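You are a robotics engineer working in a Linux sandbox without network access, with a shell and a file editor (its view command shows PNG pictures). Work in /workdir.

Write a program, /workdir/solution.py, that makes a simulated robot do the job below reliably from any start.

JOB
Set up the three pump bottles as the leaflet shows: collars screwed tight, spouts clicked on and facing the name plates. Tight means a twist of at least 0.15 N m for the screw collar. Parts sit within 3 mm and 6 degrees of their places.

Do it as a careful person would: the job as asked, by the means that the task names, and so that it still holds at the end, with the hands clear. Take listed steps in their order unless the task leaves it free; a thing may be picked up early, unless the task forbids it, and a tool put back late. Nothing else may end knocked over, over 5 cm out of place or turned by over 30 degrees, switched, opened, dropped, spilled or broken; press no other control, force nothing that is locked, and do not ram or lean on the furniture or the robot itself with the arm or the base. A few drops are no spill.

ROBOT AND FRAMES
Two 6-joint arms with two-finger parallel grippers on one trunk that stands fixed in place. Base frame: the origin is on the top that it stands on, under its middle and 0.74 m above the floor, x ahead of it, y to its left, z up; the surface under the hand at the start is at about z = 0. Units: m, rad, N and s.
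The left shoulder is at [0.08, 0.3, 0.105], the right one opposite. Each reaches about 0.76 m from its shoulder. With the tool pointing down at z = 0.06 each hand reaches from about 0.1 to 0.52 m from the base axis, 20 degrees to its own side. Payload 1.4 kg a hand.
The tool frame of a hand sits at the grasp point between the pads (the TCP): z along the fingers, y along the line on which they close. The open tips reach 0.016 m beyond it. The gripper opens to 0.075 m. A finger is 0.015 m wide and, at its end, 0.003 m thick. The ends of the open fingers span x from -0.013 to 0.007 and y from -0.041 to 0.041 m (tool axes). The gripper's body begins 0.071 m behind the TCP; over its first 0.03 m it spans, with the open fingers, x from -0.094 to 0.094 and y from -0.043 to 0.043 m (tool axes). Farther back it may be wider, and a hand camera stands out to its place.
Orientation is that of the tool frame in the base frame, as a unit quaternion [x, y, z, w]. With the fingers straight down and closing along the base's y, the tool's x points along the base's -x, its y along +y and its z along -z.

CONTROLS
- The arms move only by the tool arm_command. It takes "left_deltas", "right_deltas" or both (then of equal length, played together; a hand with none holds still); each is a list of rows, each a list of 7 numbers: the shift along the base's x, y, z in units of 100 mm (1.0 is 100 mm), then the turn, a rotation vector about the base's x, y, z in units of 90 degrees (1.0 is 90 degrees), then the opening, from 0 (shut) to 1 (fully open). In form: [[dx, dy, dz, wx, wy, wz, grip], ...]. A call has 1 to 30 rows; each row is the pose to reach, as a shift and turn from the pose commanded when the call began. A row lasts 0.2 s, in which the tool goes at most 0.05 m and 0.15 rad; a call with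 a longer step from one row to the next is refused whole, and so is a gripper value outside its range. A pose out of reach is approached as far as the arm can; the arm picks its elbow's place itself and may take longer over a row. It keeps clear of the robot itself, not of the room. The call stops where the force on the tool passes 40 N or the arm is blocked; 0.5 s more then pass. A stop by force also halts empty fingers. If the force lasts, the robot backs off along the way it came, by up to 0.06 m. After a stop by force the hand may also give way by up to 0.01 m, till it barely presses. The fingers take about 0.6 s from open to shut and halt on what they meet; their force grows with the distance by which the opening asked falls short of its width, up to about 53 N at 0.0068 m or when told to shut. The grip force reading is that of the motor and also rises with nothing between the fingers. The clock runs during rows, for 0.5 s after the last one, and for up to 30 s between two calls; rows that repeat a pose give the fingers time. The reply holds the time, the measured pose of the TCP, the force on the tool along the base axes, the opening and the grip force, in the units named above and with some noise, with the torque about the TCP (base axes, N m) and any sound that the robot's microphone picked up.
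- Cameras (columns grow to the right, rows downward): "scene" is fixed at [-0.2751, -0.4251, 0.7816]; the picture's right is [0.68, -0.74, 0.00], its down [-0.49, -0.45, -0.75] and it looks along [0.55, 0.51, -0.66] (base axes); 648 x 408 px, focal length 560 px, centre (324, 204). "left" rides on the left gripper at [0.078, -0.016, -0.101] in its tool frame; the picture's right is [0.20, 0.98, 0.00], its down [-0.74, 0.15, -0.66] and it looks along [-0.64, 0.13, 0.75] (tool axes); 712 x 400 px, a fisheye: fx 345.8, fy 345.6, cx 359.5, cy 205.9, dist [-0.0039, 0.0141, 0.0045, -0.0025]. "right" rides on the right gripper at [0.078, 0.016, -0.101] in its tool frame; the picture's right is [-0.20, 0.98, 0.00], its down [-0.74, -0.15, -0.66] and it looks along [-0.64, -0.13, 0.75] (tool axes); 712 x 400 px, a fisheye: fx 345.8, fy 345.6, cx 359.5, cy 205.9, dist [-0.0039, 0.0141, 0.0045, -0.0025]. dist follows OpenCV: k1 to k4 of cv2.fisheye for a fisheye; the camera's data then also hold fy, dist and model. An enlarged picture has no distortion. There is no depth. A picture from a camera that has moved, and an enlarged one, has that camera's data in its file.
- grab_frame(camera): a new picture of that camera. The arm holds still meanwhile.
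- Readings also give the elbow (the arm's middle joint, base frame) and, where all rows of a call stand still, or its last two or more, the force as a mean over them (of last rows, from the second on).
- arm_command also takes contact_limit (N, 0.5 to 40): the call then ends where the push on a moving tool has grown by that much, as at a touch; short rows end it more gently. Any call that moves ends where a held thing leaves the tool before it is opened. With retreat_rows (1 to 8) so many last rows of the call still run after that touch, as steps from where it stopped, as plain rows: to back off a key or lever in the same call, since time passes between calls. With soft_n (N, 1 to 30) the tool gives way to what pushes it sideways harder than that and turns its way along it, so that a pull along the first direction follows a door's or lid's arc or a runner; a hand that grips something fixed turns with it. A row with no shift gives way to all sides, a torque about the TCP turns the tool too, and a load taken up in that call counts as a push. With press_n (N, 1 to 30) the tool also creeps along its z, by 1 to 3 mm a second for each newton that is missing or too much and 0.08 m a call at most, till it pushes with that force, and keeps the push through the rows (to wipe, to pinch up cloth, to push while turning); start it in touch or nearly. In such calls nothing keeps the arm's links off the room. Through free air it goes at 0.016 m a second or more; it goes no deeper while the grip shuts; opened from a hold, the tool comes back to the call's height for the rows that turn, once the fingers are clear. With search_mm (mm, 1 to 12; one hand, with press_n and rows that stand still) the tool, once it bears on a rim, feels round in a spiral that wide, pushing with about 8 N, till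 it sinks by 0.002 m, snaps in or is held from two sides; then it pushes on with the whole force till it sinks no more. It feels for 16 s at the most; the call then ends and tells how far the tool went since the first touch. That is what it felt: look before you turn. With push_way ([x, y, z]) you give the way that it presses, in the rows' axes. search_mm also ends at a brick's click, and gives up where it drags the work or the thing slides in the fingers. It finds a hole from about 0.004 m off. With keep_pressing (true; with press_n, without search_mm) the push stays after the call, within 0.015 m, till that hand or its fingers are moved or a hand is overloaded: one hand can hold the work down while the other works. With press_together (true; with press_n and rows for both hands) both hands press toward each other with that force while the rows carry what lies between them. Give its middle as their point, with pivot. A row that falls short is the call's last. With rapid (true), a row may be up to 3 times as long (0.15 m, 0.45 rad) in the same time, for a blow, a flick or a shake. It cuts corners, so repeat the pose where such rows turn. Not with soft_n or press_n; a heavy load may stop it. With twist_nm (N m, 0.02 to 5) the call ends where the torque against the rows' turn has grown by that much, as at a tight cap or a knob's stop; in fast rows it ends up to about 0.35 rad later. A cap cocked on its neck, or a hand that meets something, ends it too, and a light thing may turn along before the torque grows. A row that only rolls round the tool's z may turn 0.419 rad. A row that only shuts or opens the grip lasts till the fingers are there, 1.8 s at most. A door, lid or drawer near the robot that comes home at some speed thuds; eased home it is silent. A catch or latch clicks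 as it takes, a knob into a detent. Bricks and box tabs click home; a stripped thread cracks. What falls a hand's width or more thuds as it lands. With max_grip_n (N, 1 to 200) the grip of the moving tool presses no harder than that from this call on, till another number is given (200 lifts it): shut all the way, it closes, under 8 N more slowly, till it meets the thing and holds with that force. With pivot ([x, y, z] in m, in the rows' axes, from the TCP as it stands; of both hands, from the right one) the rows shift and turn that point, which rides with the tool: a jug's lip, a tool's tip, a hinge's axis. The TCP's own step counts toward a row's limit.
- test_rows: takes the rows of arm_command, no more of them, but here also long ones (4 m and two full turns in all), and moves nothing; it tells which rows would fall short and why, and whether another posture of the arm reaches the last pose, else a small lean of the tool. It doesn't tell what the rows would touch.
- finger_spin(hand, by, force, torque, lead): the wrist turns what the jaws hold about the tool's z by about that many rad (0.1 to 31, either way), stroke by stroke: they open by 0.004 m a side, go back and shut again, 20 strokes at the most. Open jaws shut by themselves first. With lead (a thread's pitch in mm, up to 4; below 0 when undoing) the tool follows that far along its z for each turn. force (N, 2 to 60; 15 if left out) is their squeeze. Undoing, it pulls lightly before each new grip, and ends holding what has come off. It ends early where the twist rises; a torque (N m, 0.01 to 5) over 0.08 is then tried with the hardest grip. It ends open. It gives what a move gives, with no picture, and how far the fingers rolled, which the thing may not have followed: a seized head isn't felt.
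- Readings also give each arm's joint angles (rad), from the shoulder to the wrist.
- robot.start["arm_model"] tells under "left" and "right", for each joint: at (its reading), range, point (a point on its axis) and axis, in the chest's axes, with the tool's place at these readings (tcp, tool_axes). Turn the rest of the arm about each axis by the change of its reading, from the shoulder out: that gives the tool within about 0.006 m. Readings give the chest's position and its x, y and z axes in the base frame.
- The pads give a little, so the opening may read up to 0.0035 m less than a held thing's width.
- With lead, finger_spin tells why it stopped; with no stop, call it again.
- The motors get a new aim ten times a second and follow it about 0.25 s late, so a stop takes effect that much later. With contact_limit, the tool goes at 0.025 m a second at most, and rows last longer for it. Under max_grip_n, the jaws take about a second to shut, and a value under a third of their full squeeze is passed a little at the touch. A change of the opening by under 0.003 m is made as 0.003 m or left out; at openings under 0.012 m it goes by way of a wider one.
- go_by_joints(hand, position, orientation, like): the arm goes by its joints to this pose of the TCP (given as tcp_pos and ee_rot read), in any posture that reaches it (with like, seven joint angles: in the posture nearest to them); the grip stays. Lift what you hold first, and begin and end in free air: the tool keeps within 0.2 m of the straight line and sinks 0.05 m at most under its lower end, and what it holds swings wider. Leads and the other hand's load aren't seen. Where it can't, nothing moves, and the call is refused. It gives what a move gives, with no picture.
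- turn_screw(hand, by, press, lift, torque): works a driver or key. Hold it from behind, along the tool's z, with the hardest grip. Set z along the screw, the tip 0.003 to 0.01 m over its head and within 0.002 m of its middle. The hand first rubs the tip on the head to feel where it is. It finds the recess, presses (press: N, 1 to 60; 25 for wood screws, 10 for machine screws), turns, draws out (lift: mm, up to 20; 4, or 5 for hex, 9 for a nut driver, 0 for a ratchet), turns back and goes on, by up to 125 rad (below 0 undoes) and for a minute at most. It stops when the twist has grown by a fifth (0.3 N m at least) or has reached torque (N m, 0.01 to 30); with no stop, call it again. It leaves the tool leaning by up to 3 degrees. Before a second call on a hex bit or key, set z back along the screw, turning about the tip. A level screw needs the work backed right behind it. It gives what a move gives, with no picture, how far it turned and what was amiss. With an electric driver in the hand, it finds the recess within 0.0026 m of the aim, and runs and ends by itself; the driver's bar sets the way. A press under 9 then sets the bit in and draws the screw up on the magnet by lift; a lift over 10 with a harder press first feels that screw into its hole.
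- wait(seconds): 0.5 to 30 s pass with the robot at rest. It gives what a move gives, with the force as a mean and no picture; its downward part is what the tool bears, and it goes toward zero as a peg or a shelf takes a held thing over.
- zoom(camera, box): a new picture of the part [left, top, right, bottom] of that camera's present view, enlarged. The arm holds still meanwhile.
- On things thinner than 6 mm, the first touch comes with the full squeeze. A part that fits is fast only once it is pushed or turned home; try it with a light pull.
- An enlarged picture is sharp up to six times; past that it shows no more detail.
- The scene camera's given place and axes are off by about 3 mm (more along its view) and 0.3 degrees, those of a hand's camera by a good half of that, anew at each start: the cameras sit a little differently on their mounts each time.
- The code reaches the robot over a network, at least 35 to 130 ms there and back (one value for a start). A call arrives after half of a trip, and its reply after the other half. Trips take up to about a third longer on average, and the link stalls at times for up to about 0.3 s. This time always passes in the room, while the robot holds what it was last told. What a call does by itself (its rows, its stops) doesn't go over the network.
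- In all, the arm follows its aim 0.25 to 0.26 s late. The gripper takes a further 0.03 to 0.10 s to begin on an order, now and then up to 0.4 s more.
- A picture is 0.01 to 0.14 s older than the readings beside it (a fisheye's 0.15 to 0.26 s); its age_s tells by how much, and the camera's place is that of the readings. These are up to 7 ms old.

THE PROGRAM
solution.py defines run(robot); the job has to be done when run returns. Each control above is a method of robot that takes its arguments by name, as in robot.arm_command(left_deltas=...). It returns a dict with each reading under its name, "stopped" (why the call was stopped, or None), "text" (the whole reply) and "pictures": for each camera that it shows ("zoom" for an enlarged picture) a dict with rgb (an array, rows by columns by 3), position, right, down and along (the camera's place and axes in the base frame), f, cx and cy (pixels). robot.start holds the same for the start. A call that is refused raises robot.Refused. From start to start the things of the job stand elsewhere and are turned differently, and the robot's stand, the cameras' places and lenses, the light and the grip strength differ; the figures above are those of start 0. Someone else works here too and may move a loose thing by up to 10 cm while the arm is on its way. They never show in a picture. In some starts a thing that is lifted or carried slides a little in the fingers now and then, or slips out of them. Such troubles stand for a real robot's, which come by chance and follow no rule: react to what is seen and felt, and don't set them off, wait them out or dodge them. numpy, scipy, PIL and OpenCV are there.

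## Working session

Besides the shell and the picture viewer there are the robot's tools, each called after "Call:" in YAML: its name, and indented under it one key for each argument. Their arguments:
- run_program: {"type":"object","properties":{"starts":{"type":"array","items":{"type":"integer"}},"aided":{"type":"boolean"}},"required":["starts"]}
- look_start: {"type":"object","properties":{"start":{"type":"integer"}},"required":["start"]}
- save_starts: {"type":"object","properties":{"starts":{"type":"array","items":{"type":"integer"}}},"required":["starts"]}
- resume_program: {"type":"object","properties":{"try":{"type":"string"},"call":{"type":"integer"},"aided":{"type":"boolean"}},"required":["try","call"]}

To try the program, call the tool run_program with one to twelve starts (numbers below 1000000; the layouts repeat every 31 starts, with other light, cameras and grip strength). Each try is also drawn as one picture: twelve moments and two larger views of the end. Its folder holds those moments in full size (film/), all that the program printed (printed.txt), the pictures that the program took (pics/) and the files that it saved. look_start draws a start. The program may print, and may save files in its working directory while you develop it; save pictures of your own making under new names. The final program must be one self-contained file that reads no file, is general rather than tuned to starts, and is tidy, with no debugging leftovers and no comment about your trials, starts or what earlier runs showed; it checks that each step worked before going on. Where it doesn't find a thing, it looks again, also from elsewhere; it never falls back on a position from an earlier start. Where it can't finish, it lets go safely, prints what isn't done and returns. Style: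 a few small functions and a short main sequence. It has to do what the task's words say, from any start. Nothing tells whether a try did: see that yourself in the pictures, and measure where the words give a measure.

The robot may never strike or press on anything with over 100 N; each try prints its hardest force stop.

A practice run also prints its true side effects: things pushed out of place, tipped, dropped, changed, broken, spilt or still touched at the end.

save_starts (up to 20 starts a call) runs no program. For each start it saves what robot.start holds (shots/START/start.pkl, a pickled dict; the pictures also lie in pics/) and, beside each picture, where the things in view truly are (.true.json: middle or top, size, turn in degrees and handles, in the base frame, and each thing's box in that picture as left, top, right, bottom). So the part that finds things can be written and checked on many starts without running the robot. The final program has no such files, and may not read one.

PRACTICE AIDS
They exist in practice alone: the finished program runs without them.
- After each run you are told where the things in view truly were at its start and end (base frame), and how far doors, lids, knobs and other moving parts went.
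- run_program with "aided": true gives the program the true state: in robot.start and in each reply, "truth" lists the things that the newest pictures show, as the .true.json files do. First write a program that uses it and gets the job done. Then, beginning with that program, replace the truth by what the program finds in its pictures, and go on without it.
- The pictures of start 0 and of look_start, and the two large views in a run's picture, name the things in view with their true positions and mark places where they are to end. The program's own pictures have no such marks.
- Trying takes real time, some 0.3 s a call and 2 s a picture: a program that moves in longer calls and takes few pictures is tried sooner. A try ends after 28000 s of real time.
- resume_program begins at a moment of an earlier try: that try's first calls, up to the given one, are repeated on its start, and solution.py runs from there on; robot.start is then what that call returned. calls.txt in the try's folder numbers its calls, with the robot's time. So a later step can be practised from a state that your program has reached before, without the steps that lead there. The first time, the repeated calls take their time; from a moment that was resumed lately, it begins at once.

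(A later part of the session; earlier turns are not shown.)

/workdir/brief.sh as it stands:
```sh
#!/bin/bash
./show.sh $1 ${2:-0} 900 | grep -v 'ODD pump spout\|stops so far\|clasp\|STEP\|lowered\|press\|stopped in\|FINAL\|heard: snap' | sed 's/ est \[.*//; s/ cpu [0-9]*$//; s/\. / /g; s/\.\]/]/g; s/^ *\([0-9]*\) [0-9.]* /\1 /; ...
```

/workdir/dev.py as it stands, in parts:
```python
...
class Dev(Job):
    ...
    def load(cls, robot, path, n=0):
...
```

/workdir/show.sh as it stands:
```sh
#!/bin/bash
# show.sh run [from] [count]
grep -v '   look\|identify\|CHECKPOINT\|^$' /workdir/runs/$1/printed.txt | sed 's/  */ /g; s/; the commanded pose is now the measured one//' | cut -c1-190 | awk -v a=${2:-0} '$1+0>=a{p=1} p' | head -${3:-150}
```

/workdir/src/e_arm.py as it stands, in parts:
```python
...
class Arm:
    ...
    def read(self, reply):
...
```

Call:
run_program:
  starts: [0,2,4,5,8,9]
  aided: true

```text
start 0: the program ran to its end; ended at 908 s after 405 calls; force stops 0; side effects: none; picture: runs/033_start0/film.png
truly, at the start (base frame, m): blue square bottle middle [0.226, 0.111, 0.052], turned 122.0 degrees; white pump middle [0.383, 0.303, 0.072], turned 75.0 degrees; blue name plate middle [0.305, 0.249, 0.024], turned -105.0 degrees; cream square bottle middle [0.247, -0.179, 0.052], turned -118.0 degrees; white pump middle [0.323, 0.319, 0.072], turned 75.0 degrees; cream name plate middle [0.245, 0.265, 0.024], turned -105.0 degrees; red square bottle middle [0.455, -0.064, 0.052], turned -16.0 degrees; white pump middle [0.263, 0.335, 0.072], turned 76.0 degrees; red name plate middle [0.365, 0.234, 0.024], turned -105.0 degrees; screw collar middle [0.171, 0.042, 0.008], turned 179.0 degrees; pump spout middle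 [0.474, 0.039, 0.011], turned 159.0 degrees; screw collar middle [0.557, 0.34, 0.008], turned -139.0 degrees; pump spout middle [0.22, -0.024, 0.011], turned 119.0 degrees; pump spout middle [0.349, -0.209, 0.011], turned 90.0 degrees; drying rack middle [0.312, 0.278, 0.049], turned 75.0 degrees; medium hair roller middle [0.363, 0.411, 0.031], turned 90.0 degrees
truly, at the end (base frame, m): blue square bottle middle [0.354, 0.135, 0.06], turned 178.0 degrees; white pump middle [0.353, -0.016, 0.086], turned 31.0 degrees; blue name plate middle [0.305, 0.249, 0.024], turned -105.0 degrees; cream square bottle middle [0.354, 0.06, 0.06], turned -2.0 degrees; white pump middle [0.354, 0.06, 0.086], turned 40.0 degrees; cream name plate middle [0.245, 0.265, 0.024], turned -105.0 degrees; red square bottle middle [0.353, -0.015, 0.06], turned 1.0 degrees; white pump middle [0.354, 0.135, 0.086], turned 28.0 degrees; red name plate middle [0.365, 0.233, 0.024], turned -105.0 degrees; screw collar middle [0.354, 0.135, 0.109], turned -116.0 degrees; pump spout middle [0.474, 0.039, 0.011], turned 159.0 degrees; screw collar middle [0.354, 0.06, 0.109], turned -155.0 degrees; pump spout middle [0.22, -0.024, 0.011], turned 119.0 degrees; screw collar middle [0.054, 0.17, 0.008], turned -4.0 degrees; pump spout middle [0.349, -0.209, 0.011], turned 90.0 degrees; large hair roller middle [0.235, 0.545, 0.031], turned 90.0 degrees
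] left -10 gap 0.1 grip 53 | TRUE [354.  60. 109.] foot 101 yaw -147 tilt 0 est [352.  55.]
 383   look l w [ 0.1 -0.2  0.  -0.1 -0.1 -0. ] tr77 fi88 fi97 tr92 ra95 bo97 bo87 bo77 pu35? pu42? pu76 co82 co91 sp64 na89 na92 na79
 384  722.3 CHECKPOINT 384
 384  722.3 STEP install
 384  722.3 PICK collar [ 52. 164.  -0.] left tilt 15 cpu 157
 386   look l w [-1.2 -0.4  0.5  0.  -0.2  0. ] tr88 fi89 fi98 tr94 ra92 bo94 co88 co78 sp81 na91 na86 na96
 387   look l z [-0. -0.  0. -0.  0. -0.] fi100 fi100 co88
   [388 arm_command] left hand out of reach, approached as far as the arm can: row 6 (row 6: the arm would meet the robot's body; short by 0.003 m and 0.017 rad)
Trouble: too near to the robot itself
 388  730.8   RECOVER ['install:1402', 'pick:1558', 'approach:1185', 'drive:943']
Trouble: the collar is out of reach
 390  734.1   RECOVER ['run:1640', 'run:1497', 'insist:1587', 'install:1401']
Trouble: the collar is out of reach
 393  768.9   RECOVER ['run:1640', 'run:1497', 'insist:1587', 'install:1401']
Trouble: the collar is out of reach
 396  803.2   RECOVER ['run:1640', 'run:1497', 'insist:1587', 'install:1401']
Trouble: the collar is out of reach
 399  837.2   RECOVER ['run:1640', 'run:1497', 'insist:1587', 'install:1401']
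Trouble: the collar is out of reach
Giving up: the collar is out of reach
 402  871.3 STEP withdraw
 404  907.9 CHECKPOINT 404
Not done: collar (red), spout (blue), spout (cream), spout (red), name plate (blue), name plate (cream), name plate (red), tightening (red)
FINAL blue square bottle [354. 135.  60.] foot 8 yaw 178 tilt 0
FINAL white pump [353. -16.  86.] foot 24 yaw 31 tilt 0
FINAL blue name plate [305. 249.  24.] foot 8 yaw -105 tilt 0
FINAL cream square bottle [354.  60.  60.] foot 8 yaw -2 tilt 0
FINAL white pump [354.  60.  86.] foot 24 yaw 40 tilt 0
FINAL cream name plate [245. 265.  24.] foot 8 yaw -105 tilt 0
FINAL red square bottle [353. -15.  60.] foot 8 yaw 1 tilt 0
FINAL white pump [354. 135.  86.] foot 24 yaw 28 tilt 0
FINAL red name plate [365. 233.  24.] foot 8 yaw -105 tilt 0
FINAL screw collar [354. 135. 109.] foot 100 yaw -116 tilt 0
FINAL pump spout [474.  39.  11.] foot 0 yaw 159 tilt 0
FINAL screw collar [354.  60. 109.] foot 100 yaw -155 tilt 0
FINAL pump spout [220. -24.  11.] foot 0 yaw 119 tilt 0
FINAL screw collar [ 54. 170.   8.] foot 0 yaw -4 tilt 0
FINAL pump spout [ 349. -209.   11.] foot 0 yaw 90 tilt 0
 405  907.9 END cpu 364 real 1318

start 2: the program ran to its end; ended at 1427 s after 767 calls; force stops 0; side effects: none; picture: runs/033_start2/film.png
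truly, at the start (base frame, m): blue square bottle middle [0.101, -0.109, 0.052], turned -127.0 degrees; white pump middle [0.468, 0.215, 0.072], turned 91.0 degrees; blue name plate middle [0.407, 0.142, 0.024], turned -89.0 degrees; cream square bottle middle [0.457, -0.285, 0.052], turned -145.0 degrees; white pump middle [0.406, 0.214, 0.072], turned 91.0 degrees; cream name plate middle [0.345, 0.141, 0.024], turned -89.0 degrees; red square bottle middle [0.326, -0.197, 0.052], turned -2.0 degrees; white pump middle [0.344, 0.213, 0.072], turned 91.0 degrees; red name plate middle [0.469, 0.143, 0.024], turned -89.0 degrees; screw collar middle [0.171, -0.062, 0.008], turned 71.0 degrees; pump spout middle [0.185, 0.169, 0.011], turned 122.0 degrees; screw collar middle [0.465, 0.062, 0.008], turned 137.0 degrees; pump spout middle [0.486, -0.014, 0.011], turned 165.0 degrees; screw collar middle [0.269, 0.132, 0.008], turned 31.0 degrees; pump spout middle [0.496, -0.101, 0.011], turned -46.0 degrees; medium hair roller middle [0.363, 0.311, 0.031], turned 90.0 degrees
truly, at the end (base frame, m): blue square bottle middle [0.355, 0.035, 0.06], turned -90.0 degrees; white pump middle [0.353, -0.115, 0.086], turned 76.0 degrees; blue name plate middle [0.304, 0.035, 0.038], turned -90.0 degrees; cream square bottle middle [0.354, -0.04, 0.06], turned -92.0 degrees; white pump middle [0.354, -0.039, 0.086], turned 31.0 degrees; cream name plate middle [0.304, -0.039, 0.038], turned -90.0 degrees; red square bottle middle [0.354, -0.115, 0.06], turned -1.0 degrees; white pump middle [0.355, 0.036, 0.086], turned 106.0 degrees; red name plate middle [0.302, -0.115, 0.038], turned -91.0 degrees; screw collar middle [0.354, -0.115, 0.109], turned 47.0 degrees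; pump spout middle [0.34, 0.035, 0.149], turned -88.0 degrees; screw collar middle [0.354, -0.04, 0.109], turned 127.0 degrees; pump spout middle [0.339, -0.039, 0.149], turned -90.0 degrees; screw collar middle [0.355, 0.035, 0.109], turned 53.0 degrees; pump spout middle [0.339, -0.115, 0.149], turned -90.0 degrees; large hair roller middle [0.235, 0.445, 0.031], turned 90.0 degrees
a92 na98
 748   look l z [-0.1  0.   0.1  0.1  0.   0.1] fi90 fi100 tr97 bo77 bo92 pu74 co90 co69 sp0? na85 na97
 748 1392.9   lined [0. 0.] [ 0.2 -0.4  1.8  0.7 -0.5  0.7] | TRUE [ 302. -114.   52.] foot 36 yaw -92 tilt 2 est [ 302. -116.]
 751   look l z [-0.3  0.2  0.2 -0.  -0.   0.1] fi91 fi99 tr84 bo80 bo98 pu13? co95 co94 sp0? na89 na92
 751 1398.4   entered [ 0.9  0.6 -6.8  1.4 -1.1  0.8] | TRUE [ 303. -114.   43.] foot 27 yaw -91 tilt 2 est [ 302. -115.]
 753   look l z [ 0.1  0.  -0.  -0.1  0.1  0. ] fi92 fi98 tr97 bo81 bo91 pu3? co87 co94 sp0? na96 na95
 755   look l z [-0.4  0.1 -0.1 -0.  -0.   0. ] fi92 fi98 tr86 bo84 bo98 pu13? co90 co94 sp0? na93 na88
 757   look l z [-0.3  0.2 -0.  -0.  -0.   0. ] fi92 fi100 tr95 bo84 bo100 pu13? co95 co88 sp0? na95 na95
 759   look l z [-0.1 -0.2 -0.1  0.  -0.  -0. ] fi92 fi99 tr39? bo67 bo76 pu10? co33! co69 sp0? na67 na98
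 761   look l z [-0.1 -0.1  0.   0.  -0.   0. ] fi92 fi100 tr30? bo56 bo60 pu42? co21! co31? sp0? na28! na97
 761 1413.1   lowered [-0.2 -1.5  1.9 -0.2 -1.1  0.4] lag [-0.7  4.1  2.2  2.8 -4.2 -1.3] F [-2.  0. 12.] w 44.2
 765   look l w [-0.2  1.1  1.   0.  -0.   0. ] tr75 fi88 fi96 tr96 ra79 bo90 bo93 bo93 pu82 pu81 co77 co84 co42! sp57 sp75 na89 na75 na83
 765 1419.0   SITS name plate [-0.5 -0.6 -0.1  0.   0.  -0.7] | TRUE [ 302. -115.   38.] foot 22 yaw -91 tilt 1 est [ 301. -116.]
 765 1419.0 CHECKPOINT 765
 765 1419.0 STEP withdraw
 766 1426.4 CHECKPOINT 766
The three pump bottles are set up.
FINAL blue square bottle [355.  35.  60.] foot 8 yaw -90 tilt 0
FINAL white pump [ 353. -115.   86.] foot 24 yaw 76 tilt 0
FINAL blue name plate [304.  35.  38.] foot 22 yaw -90 tilt 6
FINAL cream square bottle [354. -40.  60.] foot 8 yaw -92 tilt 0
FINAL white pump [354. -39.  86.] foot 24 yaw 31 tilt 0
FINAL cream name plate [304. -39.  38.] foot 22 yaw -90 tilt 6
FINAL red square bottle [ 354. -115.   60.] foot 8 yaw -1 tilt 0
FINAL white pump [355.  36.  86.] foot 24 yaw 106 tilt 0
FINAL red name plate [ 302. -115.   38.] foot 22 yaw -91 tilt 1
FINAL screw collar [ 354. -115.  109.] foot 100 yaw 47 tilt 0
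FINAL pump spout [340.  35. 149.] foot 138 yaw -88 tilt 0
FINAL screw collar [354. -40. 109.] foot 100 yaw 127 tilt 0
FINAL pump spout [339. -39. 149.] foot 138 yaw -90 tilt 0
FINAL screw collar [355.  35. 109.] foot 100 yaw 53 tilt 0
FINAL pump spout [ 339. -115.  149.] foot 138 yaw -90 tilt 0
 767 1426.4 END cpu 274 real 1976

start 4: the program ran to its end; ended at 1288 s after 709 calls; force stops 0; side effects: none; picture: runs/033_start4/film.png
truly, at the start (base frame, m): blue square bottle middle [0.229, -0.178, 0.052], turned -55.0 degrees; white pump middle [0.433, 0.229, 0.072], turned 82.0 degrees; blue name plate middle [0.362, 0.166, 0.024], turned -98.0 degrees; cream square bottle middle [0.312, -0.345, 0.052], turned 10.0 degrees; white pump middle [0.372, 0.238, 0.072], turned 82.0 degrees; cream name plate middle [0.3, 0.175, 0.024], turned -98.0 degrees; red square bottle middle [0.133, -0.018, 0.052], turned -89.0 degrees; white pump middle [0.312, 0.246, 0.072], turned 82.0 degrees; red name plate middle [0.423, 0.157, 0.024], turned -98.0 degrees; screw collar middle [0.12, 0.166, 0.008], turned 175.0 degrees; pump spout middle [0.414, -0.207, 0.011], turned 160.0 degrees; screw collar middle [0.157, -0.092, 0.008], turned 72.0 degrees; pump spout middle [0.472, -0.13, 0.011], turned 120.0 degrees; screw collar middle [0.47, 0.027, 0.008], turned -13.0 degrees; pump spout middle [0.237, -0.096, 0.011], turned 29.0 degrees; medium hair roller middle [0.363, 0.311, 0.031], turned 90.0 degrees
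truly, at the end (base frame, m): blue square bottle middle [0.355, 0.034, 0.06], turned 0.0 degrees; white pump middle [0.355, -0.116, 0.086], turned 81.0 degrees; blue name plate middle [0.302, 0.035, 0.038], turned -90.0 degrees; cream square bottle middle [0.354, -0.04, 0.06], turned 178.0 degrees; cream name plate middle [0.304, -0.039, 0.038], turned -90.0 degrees; red square bottle middle [0.354, -0.116, 0.06], turned 180.0 degrees; white pump middle [0.355, 0.034, 0.086], turned 43.0 degrees; red name plate middle [0.302, -0.115, 0.038], turned -90.0 degrees; screw collar middle [0.355, 0.034, 0.109], turned -171.0 degrees; pump spout middle [0.339, -0.04, 0.149], turned -90.0 degrees; screw collar middle [0.354, -0.116, 0.109], turned -34.0 degrees; pump spout middle [0.34, 0.034, 0.149], turned -89.0 degrees; screw collar middle [0.354, -0.04, 0.109], turned -37.0 degrees; pump spout middle [0.34, -0.117, 0.149], turned -87.0 degrees; large hair roller middle [0.235, 0.445, 0.031], turned 90.0 degrees; toy duck middle [0.21, -0.52, 0.021], turned -60.0 degrees
2 -0.3 -0.7 -0.  -0.1 -0.1] tr71 fi87 fi95 tr97 ra92 bo78 bo65 bo86 pu78 pu58 co44? co62 co92 sp28! sp60 na96 na77 na72
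 692   look l z [ 0.2 -0.1 -0.1  0.1 -0.   0.1] fi91 fi100 tr89 bo87 bo85 pu62 pu74 co44? co58 co85 sp27! sp57 na91 na91
 694   look s z  tr87 bo57 co78 sp67 sp81 na100
 695   look l z [-0.1  0.3  0.9  0.1  0.1  0.1] fi91 fi97 tr90 bo79 bo61 pu62 pu34? co90 co79 sp50 sp48? na91 na95
 700   look l z [-0.   0.2 -0.2  0.   0.  -0. ] fi90 fi98 tr91 bo71 bo62 pu65 pu47? co80 co87 sp28! sp41? na91 na92
 700 1270.5   lined [0. 0.] [ 0.3 -0.1  4.7 -0.2 -2.   0.7] | TRUE [ 303. -115.   54.] foot 38 yaw -89 tilt 0 est [ 307. -117.]
 702   look l z [ 0.1 -0.  -0.2  0.  -0.   0. ] fi90 fi97 tr89 bo84 bo83 pu65 pu10? co90 co90 sp15? sp33? na92 na93
 702 1273.5   entered [ 0.6  0.5 -5.2  0.7 -2.9  1.1] | TRUE [ 303. -114.   44.] foot 28 yaw -89 tilt 1 est [ 307. -116.]
 704   look l z [ 0.3  0.  -0.   0.1  0.  -0. ] fi92 fi99 tr96 bo82 bo85 pu17? co83 co82 sp0? na92 na93
 704 1276.6   lowered [ 0.9 -0.5  1.   0.  -2.2 -0.2] lag [-0.4 -1.3  0.5 -0.5 -1.  -0.5] F [  1. -10.   1.] w 43.5
 707   look l w [-0.4  0.5  0.1 -0.1 -0.1 -0.2] tr72 fi87 fi91 tr94 ra94 bo93 bo59 bo89 pu64 pu61 co74 co42! co75 sp29! sp60 na92 na88 na78
 707 1280.8   SITS name plate [-0.6 -0.5  0.3 -0.   0.   0.4] | TRUE [ 302. -115.   38.] foot 22 yaw -90 tilt 0 est [ 307. -117.]
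 707 1280.8 CHECKPOINT 707
 707 1280.8 STEP withdraw
 708 1288.0 CHECKPOINT 708
The three pump bottles are set up.
FINAL blue square bottle [355.  34.  60.] foot 8 yaw 0 tilt 0
FINAL white pump [ 355. -116.   86.] foot 24 yaw 81 tilt 0
FINAL blue name plate [302.  35.  38.] foot 22 yaw -90 tilt 0
FINAL cream square bottle [354. -40.  60.] foot 8 yaw 178 tilt 0
FINAL white pump [353. -40.  86.] foot 24 yaw 43 tilt 0
FINAL cream name plate [304. -39.  38.] foot 22 yaw -90 tilt 5
FINAL red square bottle [ 354. -116.   60.] foot 8 yaw 180 tilt 0
FINAL white pump [355.  34.  86.] foot 24 yaw 43 tilt 0
FINAL red name plate [ 302. -115.   38.] foot 22 yaw -90 tilt 0
FINAL screw collar [355.  34. 109.] foot 100 yaw -171 tilt 0
FINAL pump spout [339. -40. 149.] foot 138 yaw -90 tilt 0
FINAL screw collar [ 354. -116.  109.] foot 100 yaw -34 tilt 0
FINAL pump spout [340.  34. 149.] foot 138 yaw -89 tilt 0
FINAL screw collar [354. -40. 109.] foot 100 yaw -37 tilt 0
FINAL pump spout [ 340. -117.  149.] foot 138 yaw -87 tilt 0
 709 1288.0 END cpu 279 real 1868

start 5: the program ran to its end; ended at 1139 s after 627 calls; force stops 0; side effects: none; picture: runs/033_start5/film.png
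truly, at the start (base frame, m): blue square bottle middle [0.164, -0.251, 0.052], turned 66.0 degrees; white pump middle [0.471, 0.145, 0.072], turned 85.0 degrees; blue name plate middle [0.402, 0.079, 0.024], turned -95.0 degrees; cream square bottle middle [0.468, -0.083, 0.052], turned -117.0 degrees; white pump middle [0.409, 0.151, 0.072], turned 85.0 degrees; cream name plate middle [0.341, 0.085, 0.024], turned -95.0 degrees; red square bottle middle [0.458, -0.218, 0.052], turned -107.0 degrees; white pump middle [0.347, 0.156, 0.072], turned 85.0 degrees; red name plate middle [0.464, 0.073, 0.024], turned -95.0 degrees; screw collar middle [0.155, -0.021, 0.008], turned -62.0 degrees; pump spout middle [0.245, -0.084, 0.011], turned -158.0 degrees; screw collar middle [0.19, 0.13, 0.008], turned 48.0 degrees; pump spout middle [0.421, -0.352, 0.011], turned -46.0 degrees; screw collar middle [0.224, -0.009, 0.008], turned 136.0 degrees; pump spout middle [0.169, -0.129, 0.011], turned 113.0 degrees; small hair roller middle [0.363, 0.278, 0.031], turned 90.0 degrees
truly, at the end (base frame, m): blue square bottle middle [0.354, -0.065, 0.06], turned 88.0 degrees; white pump middle [0.355, -0.216, 0.086], turned 61.0 degrees; blue name plate middle [0.304, -0.064, 0.038], turned -90.0 degrees; cream square bottle middle [0.354, -0.14, 0.06], turned -92.0 degrees; white pump middle [0.354, -0.14, 0.086], turned 97.0 degrees; cream name plate middle [0.303, -0.139, 0.038], turned -89.0 degrees; red square bottle middle [0.355, -0.216, 0.06], turned 89.0 degrees; white pump middle [0.354, -0.065, 0.086], turned 90.0 degrees; red name plate middle [0.304, -0.214, 0.038], turned -90.0 degrees; screw collar middle [0.355, -0.216, 0.109], turned -115.0 degrees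; pump spout middle [0.34, -0.216, 0.149], turned -90.0 degrees; screw collar middle [0.354, -0.065, 0.109], turned -4.0 degrees; pump spout middle [0.34, -0.065, 0.149], turned -90.0 degrees; screw collar middle [0.354, -0.14, 0.109], turned 116.0 degrees; pump spout middle [0.339, -0.14, 0.149], turned -90.0 degrees; toy duck middle [0.21, -0.62, 0.021], turned -60.0 degrees
ook r z [ 0.4  0.  -0.1  0.   0.  -0. ] fi96 fi90 tr95 bo57 bo53 pu24? pu61 co76 co82 sp36? na89 na94
 609 1110.0   lined [0. 0.] [ 0.6  0.7  2.9 -0.4 -0.1  0.2] | TRUE [ 304. -214.   52.] foot 36 yaw -89 tilt 2 est [ 304. -212.]
 611   look r z [ 0.  -0.1 -0.2 -0.   0.   0. ] fi94 fi90 tr89 bo47? bo88 pu35? co85 sp43? na89 na91
 611 1113.1   entered [ 0.4  0.3 -4.3 -0.8 -0.3  0.4] | TRUE [ 303. -214.   45.] foot 29 yaw -89 tilt 3 est [ 304. -213.]
 613   look r z [-0.6  0.2  0.1  0.   0.   0. ] fi97 fi90 tr82 bo26? bo100 pu23? co50 co79 sp38? na97 na91
 615   look r z [-0.1  0.3  0.1 -0.   0.  -0. ] fi97 fi91 tr89 bo26? bo100 pu16? co77 sp38? na91 na93
 617   look r z [-0.6  0.1  0.1  0.1  0.  -0. ] fi97 fi90 tr89 bo11? bo96 pu23? co58 co82 sp38? na72 na93
 619   look r z [-0. -0.  0. -0.  0. -0.] fi97 fi90 tr14? bo20? bo41? pu10? co22! sp25? na8! na88
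 621   look r z [ 0.2  0.1  0.3 -0.   0.  -0. ] fi98 fi90 tr6? bo36? bo58 pu39? co23! sp18? na22! na88
 621 1127.2   lowered [-1.2  1.3  3.3  0.3 -0.   0.3] lag [-0.6  2.7  3.4  4.  -0.7 -0.7] F [-8.  3. 15.] w 44.3
 625   look r w [ 0.8 -0.2 -0.8 -0.1 -0.3 -0.1] tr68 fi93 fi88 tr99 ra94 bo87 bo75 bo87 pu51 pu55 pu46? co69 co70 co70 sp67 sp42! sp59 na84 na96 na76
 625 1133.2   SITS name plate [ 1.4  0.4  1.   0.1 -0.  -0. ] | TRUE [ 304. -214.   38.] foot 22 yaw -90 tilt 7 est [ 305. -213.]
 625 1133.2 CHECKPOINT 625
 625 1133.2 STEP withdraw
 626 1138.8 CHECKPOINT 626
The three pump bottles are set up.
FINAL blue square bottle [354. -65.  60.] foot 8 yaw 88 tilt 0
FINAL white pump [ 355. -216.   86.] foot 24 yaw 61 tilt 0
FINAL blue name plate [304. -64.  38.] foot 22 yaw -90 tilt 0
FINAL cream square bottle [ 354. -140.   60.] foot 8 yaw -92 tilt 0
FINAL white pump [ 354. -140.   86.] foot 24 yaw 97 tilt 0
FINAL cream name plate [ 303. -139.   38.] foot 22 yaw -89 tilt 0
FINAL red square bottle [ 355. -216.   60.] foot 8 yaw 89 tilt 0
FINAL white pump [354. -65.  86.] foot 24 yaw 90 tilt 0
FINAL red name plate [ 304. -214.   38.] foot 22 yaw -90 tilt 7
FINAL screw collar [ 355. -216.  109.] foot 100 yaw -115 tilt 0
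FINAL pump spout [ 340. -216.  149.] foot 138 yaw -90 tilt 0
FINAL screw collar [354. -65. 109.] foot 100 yaw -4 tilt 0
FINAL pump spout [340. -65. 149.] foot 138 yaw -90 tilt 0
FINAL screw collar [ 354. -140.  109.] foot 100 yaw 116 tilt 0
FINAL pump spout [ 339. -140.  149.] foot 138 yaw -90 tilt 0
 627 1138.8 END cpu 231 real 1654

start 8: the program ran to its end; ended at 1462 s after 841 calls; force stops 0; side effects: none; picture: runs/033_start8/film.png
truly, at the start (base frame, m): blue square bottle middle [0.171, -0.176, 0.052], turned 4.0 degrees; white pump middle [0.478, 0.316, 0.072], turned 96.0 degrees; blue name plate middle [0.424, 0.238, 0.024], turned -84.0 degrees; cream square bottle middle [0.434, 0.08, 0.052], turned -106.0 degrees; white pump middle [0.416, 0.309, 0.072], turned 96.0 degrees; cream name plate middle [0.362, 0.232, 0.024], turned -84.0 degrees; red square bottle middle [0.232, -0.049, 0.052], turned 76.0 degrees; white pump middle [0.355, 0.303, 0.072], turned 96.0 degrees; red name plate middle [0.485, 0.244, 0.024], turned -84.0 degrees; screw collar middle [0.176, 0.057, 0.008], turned 144.0 degrees; pump spout middle [0.401, -0.095, 0.011], turned -87.0 degrees; screw collar middle [0.276, 0.251, 0.008], turned 3.0 degrees; pump spout middle [0.24, 0.061, 0.011], turned 150.0 degrees; screw collar middle [0.175, 0.19, 0.008], turned -22.0 degrees; pump spout middle [0.258, -0.164, 0.011], turned 104.0 degrees; drying rack middle [0.421, 0.267, 0.049], turned 96.0 degrees
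truly, at the end (base frame, m): blue square bottle middle [0.354, 0.134, 0.06], turned -2.0 degrees; white pump middle [0.355, -0.016, 0.086], turned 62.0 degrees; blue name plate middle [0.303, 0.134, 0.038], turned -90.0 degrees; cream square bottle middle [0.354, 0.059, 0.06], turned 178.0 degrees; white pump middle [0.354, 0.06, 0.086], turned 68.0 degrees; cream name plate middle [0.303, 0.058, 0.038], turned -90.0 degrees; red square bottle middle [0.354, -0.016, 0.06], turned -2.0 degrees; white pump middle [0.354, 0.133, 0.086], turned 61.0 degrees; red name plate middle [0.302, -0.016, 0.038], turned -90.0 degrees; screw collar middle [0.354, -0.016, 0.109], turned 154.0 degrees; pump spout middle [0.34, -0.015, 0.149], turned -91.0 degrees; screw collar middle [0.354, 0.059, 0.109], turned -93.0 degrees; pump spout middle [0.34, 0.133, 0.149], turned -89.0 degrees; screw collar middle [0.354, 0.134, 0.109], turned -42.0 degrees; pump spout middle [0.34, 0.06, 0.149], turned -90.0 degrees; large hair roller middle [0.235, 0.545, 0.031], turned 90.0 degrees
 co80 co79 sp60 sp90 na97 na83
 822 1431.1   lined [ 0. -1.] [ 0.4  0.2  2.6 -0.3 -2.3  1.3] | TRUE [300. -15.  52.] foot 36 yaw -91 tilt 16 est [306.  -6.]
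 825   look l z [-0.   0.3  0.  -0.   0.  -0.1] fi87 fi97 tr100 bo92 bo92 bo78 pu43? pu27? co74 co81 sp43! sp90 na100 na86
 825 1436.3   entered [-0.9  0.6 -4.   0.7 -1.4  1.4] | TRUE [300. -15.  46.] foot 29 yaw -91 tilt 16 est [305.  -6.]
 827   look l z [-0.5 -0.3 -0.3  0.  -0.1  0. ] fi87 fi96 tr95 bo92 bo96 bo79 pu36? pu12? co75 co78 sp46! sp90 na100 na72
 829   look l z [ 0.5 -0.1  0.   0.1  0.1 -0.1] fi87 fi97 tr100 bo93 bo96 bo85 pu33? pu29? co86 co85 sp60 sp95 na100 na86
 831   look l z [-0.1 -0.1 -0.3 -0.   0.  -0. ] fi87 fi96 tr100 bo86 bo79 bo92 pu37? pu12? co91 co77 sp64 sp95 na100 na86
 833   look l z [-0.2  0.6 -0.1 -0.  -0.2 -0.1] fi87 fi96 tr82 bo85 bo87 bo75 pu27? pu4? co81 co58 sp60 sp94 na100 na88
 835   look l z [-0.3  0.1 -0.  -0.  -0.1 -0.1] fi86 fi96 tr89 bo100 bo91 bo89 pu31? pu17? co82 co69 sp58 sp93 na97 na85
 835 1450.3   lowered [-1.7 -0.8  4.6 -0.2 -0.6  1. ] lag [-0.9  3.2  2.9  1.5 -6.9 -1.5] F [-7. -2. 16.] w 43.2
 839   look l w [ 0.2 -0.6 -0.   0.1 -0.   0.2] tr84 fi88 fi96 tr96 ra89 bo94 bo92 bo92 pu67 pu69 pu67 co91 co93 co83 sp79 sp57 sp80 na94 na92 na100
 839 1455.8   SITS name plate [-0.7 -0.3 -0.8  0.   0.3  0.3] | TRUE [302. -16.  38.] foot 22 yaw -90 tilt 6 est [306.  -6.]
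 839 1455.8 CHECKPOINT 839
 839 1455.8 STEP withdraw
 840 1462.3 CHECKPOINT 840
The three pump bottles are set up.
FINAL blue square bottle [354. 134.  60.] foot 8 yaw -2 tilt 0
FINAL white pump [355. -16.  86.] foot 24 yaw 62 tilt 0
FINAL blue name plate [303. 134.  38.] foot 22 yaw -90 tilt 0
FINAL cream square bottle [354.  59.  60.] foot 8 yaw 178 tilt 0
FINAL white pump [354.  60.  86.] foot 24 yaw 68 tilt 0
FINAL cream name plate [303.  58.  38.] foot 22 yaw -90 tilt 0
FINAL red square bottle [354. -16.  60.] foot 8 yaw -2 tilt 0
FINAL white pump [354. 133.  86.] foot 24 yaw 61 tilt 0
FINAL red name plate [302. -16.  38.] foot 22 yaw -90 tilt 6
FINAL screw collar [354. -16. 109.] foot 100 yaw 154 tilt 0
FINAL pump spout [340. -15. 149.] foot 138 yaw -91 tilt 0
FINAL screw collar [354.  59. 109.] foot 100 yaw -93 tilt 0
FINAL pump spout [340. 133. 149.] foot 138 yaw -89 tilt 0
FINAL screw collar [354. 134. 109.] foot 100 yaw -42 tilt 0
FINAL pump spout [340.  60. 149.] foot 138 yaw -90 tilt 0
 841 1462.3 END cpu 317 real 2288

start 9: the program ran to its end; ended at 1440 s after 781 calls; force stops 0; side effects: none; picture: runs/033_start9/film.png
truly, at the start (base frame, m): blue square bottle middle [0.379, -0.218, 0.052], turned -112.0 degrees; white pump middle [0.395, 0.267, 0.072], turned 78.0 degrees; blue name plate middle [0.319, 0.21, 0.024], turned -102.0 degrees; cream square bottle middle [0.116, -0.123, 0.052], turned 82.0 degrees; white pump middle [0.334, 0.28, 0.072], turned 78.0 degrees; cream name plate middle [0.258, 0.223, 0.024], turned -102.0 degrees; red square bottle middle [0.248, -0.29, 0.052], turned 120.0 degrees; white pump middle [0.273, 0.293, 0.072], turned 78.0 degrees; red name plate middle [0.379, 0.197, 0.024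], turned -102.0 degrees; screw collar middle [0.149, 0.218, 0.008], turned -123.0 degrees; pump spout middle [0.186, -0.102, 0.011], turned 25.0 degrees; screw collar middle [0.027, 0.114, 0.008], turned -3.0 degrees; pump spout middle [0.42, 0.093, 0.011], turned 103.0 degrees; screw collar middle [0.125, 0.092, 0.008], turned 69.0 degrees; pump spout middle [0.407, -0.029, 0.011], turned 117.0 degrees; drying rack middle [0.325, 0.239, 0.049], turned 78.0 degrees
truly, at the end (base frame, m): blue square bottle middle [0.304, 0.084, 0.06], turned -90.0 degrees; white pump middle [0.305, -0.065, 0.086], turned 49.0 degrees; blue name plate middle [0.254, 0.084, 0.038], turned -91.0 degrees; cream square bottle middle [0.304, 0.009, 0.06], turned 89.0 degrees; white pump middle [0.304, 0.01, 0.086], turned 61.0 degrees; cream name plate middle [0.253, 0.009, 0.038], turned -90.0 degrees; red square bottle middle [0.304, -0.065, 0.06], turned 88.0 degrees; white pump middle [0.304, 0.085, 0.086], turned 17.0 degrees; red name plate middle [0.253, -0.065, 0.038], turned -89.0 degrees; screw collar middle [0.304, -0.065, 0.109], turned -129.0 degrees; pump spout middle [0.29, -0.064, 0.149], turned -92.0 degrees; screw collar middle [0.304, 0.084, 0.109], turned 156.0 degrees; pump spout middle [0.289, 0.009, 0.149], turned -88.0 degrees; screw collar middle [0.304, 0.009, 0.109], turned 48.0 degrees; pump spout middle [0.29, 0.084, 0.149], turned -87.0 degrees; large hair roller middle [0.185, 0.495, 0.031], turned 90.0 degrees
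58   look l z [-0.1  0.1 -0.2  0.   0.  -0. ] fi92 fi98 tr94 ra96 bo70 bo97 bo53 pu77 co69 sp33? na90 na92 na100
 760   look s z  tr98 bo91 pu37? pu37? co86 co80 sp71 sp79 na100 na88
 761   look l z [-0.   0.1  0.4 -0.1 -0.   0. ] fi92 fi100 tr96 ra96 bo81 bo91 bo52 pu90 co42? co65 sp33? na86 na91 na100
 768   look l z [ 0.1 -0.4 -0.   0.   0.  -0. ] fi92 fi99 tr94 ra96 bo81 bo86 bo90 pu97 co68 co68 sp35? na90 na94 na100
 771   look l z [-0.1  0.2  0.2 -0.   0.1 -0. ] fi92 fi100 tr97 ra96 bo70 bo94 bo80 pu90 co60 co82 sp30! na88 na98 na100
 771 1421.4   lined [1. 0.] [-0.3 -0.8  5.   1.  -1.6  0.6] | TRUE [254.   9.  54.] foot 38 yaw -90 tilt 3 est [256.   3.]
 773   look l z [-0.1 -0.   0.1  0.   0.   0. ] fi92 fi99 tr93 ra94 bo80 bo88 bo54 pu66 co74 sp18? na92 na85 na94
 773 1424.5   entered [-0.6  0.9 -7.6  3.1 -1.   0.5] | TRUE [253.  10.  42.] foot 24 yaw -90 tilt 5 est [256.   4.]
 775   look l z [ 0.5 -0.7 -0.5  0.1  0.   0.1] fi92 fi96 tr96 ra93 bo78 bo84 bo50 pu0? co82 sp6? na80 na89 na97
 775 1427.5   lowered [ 0.2 -0.9  1.2  0.2 -1.6 -0.3] lag [-0.6 -1.2  1.1 -1.2 -1.4 -0.5] F [-0. -8.  1.] w 43.3
 779   look l w [-0.1  0.4 -0.2  0.1 -0.   0.1] tr74 fi88 fi94 tr99 ra97 bo87 bo80 bo89 pu88 pu17? co71 co53 co94 sp43! sp19? na89 na92 na92
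 779 1433.3   SITS name plate [-1.  -0.4  0.4  0.2 -0.  -0.6] | TRUE [253.   9.  38.] foot 22 yaw -90 tilt 0 est [256.   4.]
 779 1433.3 CHECKPOINT 779
 779 1433.3 STEP withdraw
 780 1439.4 CHECKPOINT 780
The three pump bottles are set up.
FINAL blue square bottle [304.  84.  60.] foot 8 yaw -90 tilt 0
FINAL white pump [305. -65.  86.] foot 24 yaw 49 tilt 0
FINAL blue name plate [254.  84.  38.] foot 22 yaw -91 tilt 4
FINAL cream square bottle [304.   9.  60.] foot 8 yaw 89 tilt 0
FINAL white pump [304.  10.  86.] foot 24 yaw 61 tilt 0
FINAL cream name plate [253.   9.  38.] foot 22 yaw -90 tilt 0
FINAL red square bottle [304. -65.  60.] foot 8 yaw 88 tilt 0
FINAL white pump [304.  85.  86.] foot 24 yaw 17 tilt 0
FINAL red name plate [253. -65.  38.] foot 22 yaw -89 tilt 0
FINAL screw collar [304. -65. 109.] foot 100 yaw -129 tilt 0
FINAL pump spout [290. -64. 149.] foot 138 yaw -92 tilt 0
FINAL screw collar [304.  84. 109.] foot 100 yaw 156 tilt 0
FINAL pump spout [289.   9. 149.] foot 138 yaw -88 tilt 0
FINAL screw collar [304.   9. 109.] foot 100 yaw 48 tilt 0
FINAL pump spout [290.  84. 149.] foot 138 yaw -87 tilt 0
 781 1439.4 END cpu 342 real 2097
```

```bash
cd /workdir && cat > t_pl.py <<'E'
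import pickle, sys, numpy as np, re
for run in sys.argv[1:]:
    log = pickle.load(open(f'runs/{run}/log.pkl','rb'))
    txt = open(f'runs/{run}/printed.txt').read()
    picks = [int(m.group(1)) for m in re.finditer(r'^ *(\d+) +[\d.]+ PICK name plate', txt, re.M)]
    last = {}; print(run)
    for n, name, k, r in log:
        if not picks or n < picks[0]: continue
        if n in picks: print()
        if name not in ('zoom','grab_frame'):
            if 'max_grip_n' in k: print('G', end=' ')
            continue
        for t in r.get('truth', []):
            if 'plate' in t['name']:
                c = np.array(t['centre']) * 1e3; v = (round(c[0]), round(t['foot_top_z'][0] * 1e3), t['tilt'])
                if t['name'] in last and last[t['name']] != v: print(f'{n}:x{v[0]}f{v[1]}t{v[2]}', end=' ')
                last[t['name']] = v
    print()
E
python3 t_pl.py 033_start2 033_start4 033_start5 033_start8 033_start9; python3 - <<'E'
import pickle
log = pickle.load(open('/workdir/runs/033_start5/log.pkl','rb'))
print([t for t in log[-1][3]['truth'] if 'plate' in t['name']][-1])
E
```

```text
033_start2

655:x348f8t13 G 660:x404f8t0 660:x346f51t13 660:x466f8t0 662:x305f48t7 665:x303f37t8 671:x305f35t8 673:x305f28t9 675:x304f22t5 G 
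679:x304f22t6 G 690:x401f51t0 692:x304f46t3 695:x301f39t3 698:x304f36t2 700:x303f28t3 702:x303f26t3 704:x304f27t3 708:x304f26t3 710:x303f26t3 G 
714:x304f22t6 G 728:x464f50t0 730:x297f50t2 733:x299f37t2 734:x299f36t2 741:x301f35t2 748:x302f36t2 751:x303f27t2 757:x303f26t2 G 765:x302f22t1 
033_start4

G 623:x361f49t4 623:x424f8t0 625:x300f48t0 628:x303f39t2 632:x304f37t3 634:x304f27t4 636:x304f24t4 640:x304f25t5 644:x304f24t4 G 
648:x302f22t0 G 660:x300f52t2 662:x303f49t4 665:x304f40t4 669:x304f36t5 671:x304f37t5 674:x304f25t6 676:x304f22t5 G 
G 689:x424f52t3 691:x302f50t4 692:x302f50t3 694:x304f35t0 700:x303f38t0 702:x303f28t1 704:x303f23t3 G 707:x302f22t0 
033_start5

G 536:x340f50t1 538:x300f40t4 541:x304f40t3 544:x304f37t3 546:x303f28t4 548:x304f22t3 G 
551:x303f22t1 G 561:x403f50t2 563:x302f46t2 566:x303f41t3 567:x303f40t3 570:x302f37t3 572:x302f28t3 572:x303f22t0 574:x302f25t7 576:x301f25t9 578:x301f25t10 580:x301f24t10 582:x301f24t9 G 
586:x304f22t0 G 601:x464f52t0 603:x299f40t3 606:x305f41t1 609:x304f36t2 611:x303f29t3 613:x304f29t3 619:x304f28t4 G 625:x304f22t7 
033_start8

G 589:x424f51t3 591:x300f47t3 594:x304f40t3 595:x303f40t3 597:x303f37t2 599:x302f27t2 601:x303f22t0 G 
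G 613:x362f51t2 615:x306f55t3 618:x303f39t4 622:x304f36t3 624:x304f28t4 626:x303f22t3 G 
629:x303f22t0 G 640:x485f52t0 642:x296f56t8 645:x295f39t9 649:x296f38t9 652:x297f34t10 654:x294f38t11 657:x295f40t11 660:x295f34t12 662:x294f36t11 666:x294f39t10 669:x294f34t10 671:x294f39t11 679:x296f39t12 688:x296f34t12 690:x296f39t12 695:x296f39t11 698:x296f34t11 700:x295f38t11 704:x296f36t12 707:x296f37t12 711:x296f34t12 713:x296f38t12 716:x295f39t12 719:x295f34t12 721:x296f38t16 727:x299f38t17 731:x300f38t17 735:x300f33t18 737:x297f37t22 740:x297f39t22 743:x298f29t22 745:x298f29t23 747:x298f29t24 756:x295f73t24 758:x295f114t23 761:x294f158t23 763:x298f47t19 766:x299f37t18 772:x300f37t18 775:x300f33t18 777:x300f37t18 781:x300f33t18 783:x300f36t18 786:x298f38t18 789:x299f31t18 791:x301f37t16 798:x301f38t16 801:x301f33t16 803:x300f37t15 809:x300f38t16 812:x300f31t15 814:x299f31t15 819:x301f36t16 822:x300f36t16 825:x300f29t16 827:x300f29t14 829:x300f29t16 831:x299f28t17 833:x300f28t15 835:x300f27t13 G 839:x302f22t6 
033_start9

G 657:x319f51t2 659:x253f54t2 662:x252f39t3 667:x254f37t3 671:x254f27t4 673:x254f23t4 G 
676:x254f22t4 G 684:x380f51t3 686:x249f48t2 689:x251f36t2 692:x253f37t2 695:x252f36t2 697:x252f28t2 699:x252f22t1 G 
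703:x253f22t0 G 711:x257f52t0 713:x317f31t1 716:x321f25t2 719:x320f20t2 723:x321f23t2 725:x320f11t3 727:x320f8t2 G 
730:x319f8t1 G 738:x320f50t4 740:x252f47t4 741:x252f48t4 743:x251f38t4 746:x255f36t3 749:x255f34t4 751:x253f38t4 755:x255f36t4 758:x255f33t4 760:x255f38t3 768:x252f37t4 771:x254f38t3 773:x253f24t5 775:x254f23t4 G 779:x253f22t0 
{'name': 'red name plate', 'centre': [0.304, -0.214, 0.038], 'size': [0.044, 0.004, 0.032], 'yaw': -90.0, 'tilt': 7, 'foot_top_z': [0.022, 0.054]}
```

```bash
cd /workdir && for s in 0 2 4 5 8 9; do echo == $s; ./brief.sh 033_start$s | grep 'Trouble\|RECOVER\|RETRACED\|ODD\|SLID\|True' | cut -c1-150; done
```

```text
== 0
274 stroke l 140 True Tz [0.15 0.13 0.12 0.09 0.14 0.24 0.36 0.45] left -11 gap 0.4 grip 53 | [354 135 109] foot 101 yaw -87 tilt 0
382 stroke l 120 True Tz [0.14 0.32 0.36] left -10 gap 0.1 grip 53 | [354 60 109] foot 101 yaw -147 tilt 0
Trouble: too near to the robot itself
388 RECOVER ['install:1402', 'pick:1558', 'approach:1185', 'drive:943']
Trouble: the collar is out of reach
390 RECOVER ['run:1640', 'run:1497', 'insist:1587', 'install:1401']
Trouble: the collar is out of reach
393 RECOVER ['run:1640', 'run:1497', 'insist:1587', 'install:1401']
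Trouble: the collar is out of reach
396 RECOVER ['run:1640', 'run:1497', 'insist:1587', 'install:1401']
Trouble: the collar is out of reach
399 RECOVER ['run:1640', 'run:1497', 'insist:1587', 'install:1401']
Trouble: the collar is out of reach
== 2
313 stroke l 130 True Tz [0.14 0.14 0.12 0.13 0.15 0.13 0.16 0.14 0.14 0.32 0.56] left -25 gap 0.0 grip 57 | [354 35 109] foot 101 yaw 130 tilt 0
431 stroke r 120 True Tz [0.1 0.3 0.49] left -13 gap -0.5 grip 59 | [353 -115 109] foot 101 yaw 58 tilt 0
550 stroke l 120 True Tz [0.15 0.32 0.5 ] left -11 gap -0.2 grip 59 | [354 -40 109] foot 101 yaw 138 tilt 0
660 SLID name plate [1.4 0.4 1 0.6 6.1 -0.6] | [346 143 68] foot 51 yaw -90 tilt 13
728 SLID name plate [-0.4 -0.1 0.4 0.2 -4 0.4] | [464 144 66] foot 50 yaw -91 tilt 0
== 4
304 stroke l 120 True Tz [0.08 0.25 0.39] left -13 gap -0.0 grip 55 | [354 35 109] foot 101 yaw -162 tilt 0
398 stroke r 120 True Tz [0.31 0.5 ] left -7 gap 0.5 grip 55 | [354 -115 109] foot 101 yaw -29 tilt 0
499 stroke l 120 True Tz [0.1 0.23 0.42] left -12 gap -0.2 grip 54 | [354 -40 109] foot 101 yaw -25 tilt 0
== 5
278 stroke r 170 True Tz [0.07 0.08 0.06 0.12 0.09 0.18 0.32 0.44] left -10 gap 1.3 grip 56 | [354 -215 109] foot 101 yaw -69 tilt 0
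356 stroke r 170 True Tz [0.09 0.09 0.12 0.02 0.09 0.25 0.4 ] left -7 gap 1.3 grip 56 | [354 -140 109] foot 101 yaw 162 tilt 0
445 stroke r 140 True Tz [80 80 100 5.2 12 24.6] left -8 gap 1.1 grip 56 | [354 -65 109] foot 101 yaw 23 tilt 0
== 8
65 SLID bottle [-0.3 -0.1 -4.9 -1.6 -0.4 0.2] | [355 60 94] foot 41 yaw -180 tilt 1
280 stroke l 120 True Tz [0.12 0.25 0.42] left -12 gap -0.2 grip 60 | [354 135 109] foot 101 yaw -31 tilt 0
382 stroke l 120 True Tz [0.13 0.26 0.36 0.27] left -15 gap -0.3 grip 58 | [354 60 109] foot 101 yaw -82 tilt 0
475 stroke r 110 True Tz [0.16 0.12 0.09 0.1 0.1 0.17 0.31 0.55] left -12 gap -0.0 grip 59 | [354 -15 109] foot 101 yaw -135 tilt 0
601 SLID name plate [0.1 0.1 -0.2 0.3 5.4 -0.2] | [303 134 38] foot 22 yaw -90 tilt 0
640 SLID name plate [-0.7 -0.3 -0.8 -0.4 5.2 0.5] | [485 243 68] foot 52 yaw -84 tilt 0
Trouble: the name plate does not go down
753 RECOVER ['run:1497', 'insist:1587', 'install:1402', 'lower:1568']
 ODD blue square bottle [354 134 60] foot 8 yaw -2 tilt 0 off 11
 ODD white pump [355 -16 86] foot 24 yaw 62 tilt 0 off 11
 ODD blue name plate [303 134 38] foot 22 yaw -90 tilt 0 off 10
 ODD cream square bottle [354 59 60] foot 8 yaw 178 tilt 0 off 11
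 ODD white pump [354 60 86] foot 24 yaw 68 tilt 0 off 10
 ODD cream name plate [303 59 38] foot 22 yaw -90 tilt 0 off 10
 ODD red square bottle [354 -16 60] foot 8 yaw -2 tilt 0 off 11
 ODD white pump [354 134 86] foot 24 yaw 61 tilt 0 off 11
 ODD red name plate [298 -16 45] foot 29 yaw -90 tilt 24 off 12
 ODD screw collar [354 -16 109] foot 100 yaw 154 tilt 0 off 11
 ODD screw collar [354 59 109] foot 100 yaw -93 tilt 0 off 11
 ODD screw collar [354 134 109] foot 100 yaw -42 tilt 0 off 11
 ODD bottle caddy [340 59 17] foot 0 yaw -90 tilt 0 off 11
756 SLID name plate [-1.7 -0.1 -0.4 0.3 -5.4 -0.4] | [295 -18 88] foot 73 yaw -91 tilt 24
Trouble: out of reach
756 RECOVER ['run:1633', 'assemble:1461', 'insist:1448', 'move:1298']
 ODD blue square bottle [354 134 60] foot 8 yaw -2 tilt 0 off 11
 ODD white pump [355 -16 86] foot 24 yaw 62 tilt 0 off 11
 ODD blue name plate [303 134 38] foot 22 yaw -90 tilt 0 off 10
 ODD cream square bottle [354 59 60] foot 8 yaw 178 tilt 0 off 11
 ODD white pump [354 60 86] foot 24 yaw 68 tilt 0 off 10
 ODD cream name plate [303 59 38] foot 22 yaw -90 tilt 0 off 10
 ODD red square bottle [354 -16 60] foot 8 yaw -2 tilt 0 off 11
 ODD white pump [354 133 86] foot 24 yaw 61 tilt 0 off 12
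 ODD red name plate [295 -18 88] foot 73 yaw -91 tilt 24 off 11
 ODD screw collar [354 -16 109] foot 100 yaw 154 tilt 0 off 11
 ODD screw collar [354 59 109] foot 100 yaw -93 tilt 0 off 11
 ODD screw collar [354 134 109] foot 100 yaw -42 tilt 0 off 11
 ODD bottle caddy [340 59 17] foot 0 yaw -90 tilt 0 off 11
Trouble: out of reach
758 RECOVER ['run:1633', 'assemble:1461', 'insist:1448', 'move:1298']
 ODD blue square bottle [354 134 60] foot 8 yaw -2 tilt 0 off 11
 ODD white pump [355 -16 86] foot 24 yaw 62 tilt 0 off 11
 ODD blue name plate [303 134 38] foot 22 yaw -90 tilt 0 off 10
 ODD cream square bottle [354 59 60] foot 8 yaw 178 tilt 0 off 11
 ODD white pump [354 60 86] foot 24 yaw 68 tilt 0 off 10
 ODD cream name plate [303 59 38] foot 22 yaw -90 tilt 0 off 10
 ODD red square bottle [354 -16 60] foot 8 yaw -2 tilt 0 off 11
 ODD white pump [354 133 86] foot 24 yaw 61 tilt 0 off 12
 ODD red name plate [295 -18 130] foot 114 yaw -91 tilt 23 off 12
 ODD screw collar [354 -16 109] foot 100 yaw 154 tilt 0 off 11
 ODD screw collar [354 59 109] foot 100 yaw -93 tilt 0 off 11
 ODD screw collar [354 134 109] foot 100 yaw -42 tilt 0 off 11
 ODD bottle caddy [340 59 17] foot 0 yaw -90 tilt 0 off 11
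== 9
Trouble: the pump has slipped
190 RECOVER ['assemble:1461', 'insist:1448', 'move:1304', 'lower:1269']
 ODD white pump [302 -77 172] foot 109 yaw 28 tilt 14 off 18
Trouble: the pump has slipped
193 RECOVER ['run:1497', 'insist:1587', 'install:1402', 'carry:1227']
 ODD white pump [303 -78 251] foot 188 yaw 28 tilt 14 off 17
Trouble: the pump has slipped
194 RECOVER ['run:1497', 'insist:1587', 'install:1402', 'carry:1227']
 ODD white pump [303 -78 251] foot 188 yaw 28 tilt 14 off 17
Trouble: the pump has slipped
195 RECOVER ['run:1497', 'insist:1587', 'install:1402', 'carry:1227']
 ODD white pump [303 -78 251] foot 188 yaw 28 tilt 14 off 17
196 SLID pump [-0.5 -0.9 3 1.2 12.1 0.1] | [303 -78 251] foot 188 yaw 28 tilt 14
200 SLID pump [2.8 0.5 -0.3 -0.7 11.2 -0.4] | [300 -62 186] foot 123 yaw 59 tilt 11
308 stroke l 120 True Tz [0.13 0.18 0.39] left -13 gap -0.0 grip 58 | [304 85 109] foot 101 yaw 164 tilt 0
406 stroke l 120 True Tz [0.1 0.17 0.22 0.32 0.42] left -21 gap -0.2 grip 58 | [304 10 109] foot 101 yaw 59 tilt 0
509 stroke r 120 True Tz [0.17 0.17 0.35 0.44] left -16 gap 0.3 grip 58 | [304 -65 109] foot 101 yaw -116 tilt 0
660 SLID name plate [-0.1 0.2 -0.4 0.1 -4 0.6] | [253 83 70] foot 54 yaw -90 tilt 2
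738 SLID name plate [0.9 0.3 0 3 -3 1.1] | [320 210 68] foot 50 yaw -103 tilt 4
```

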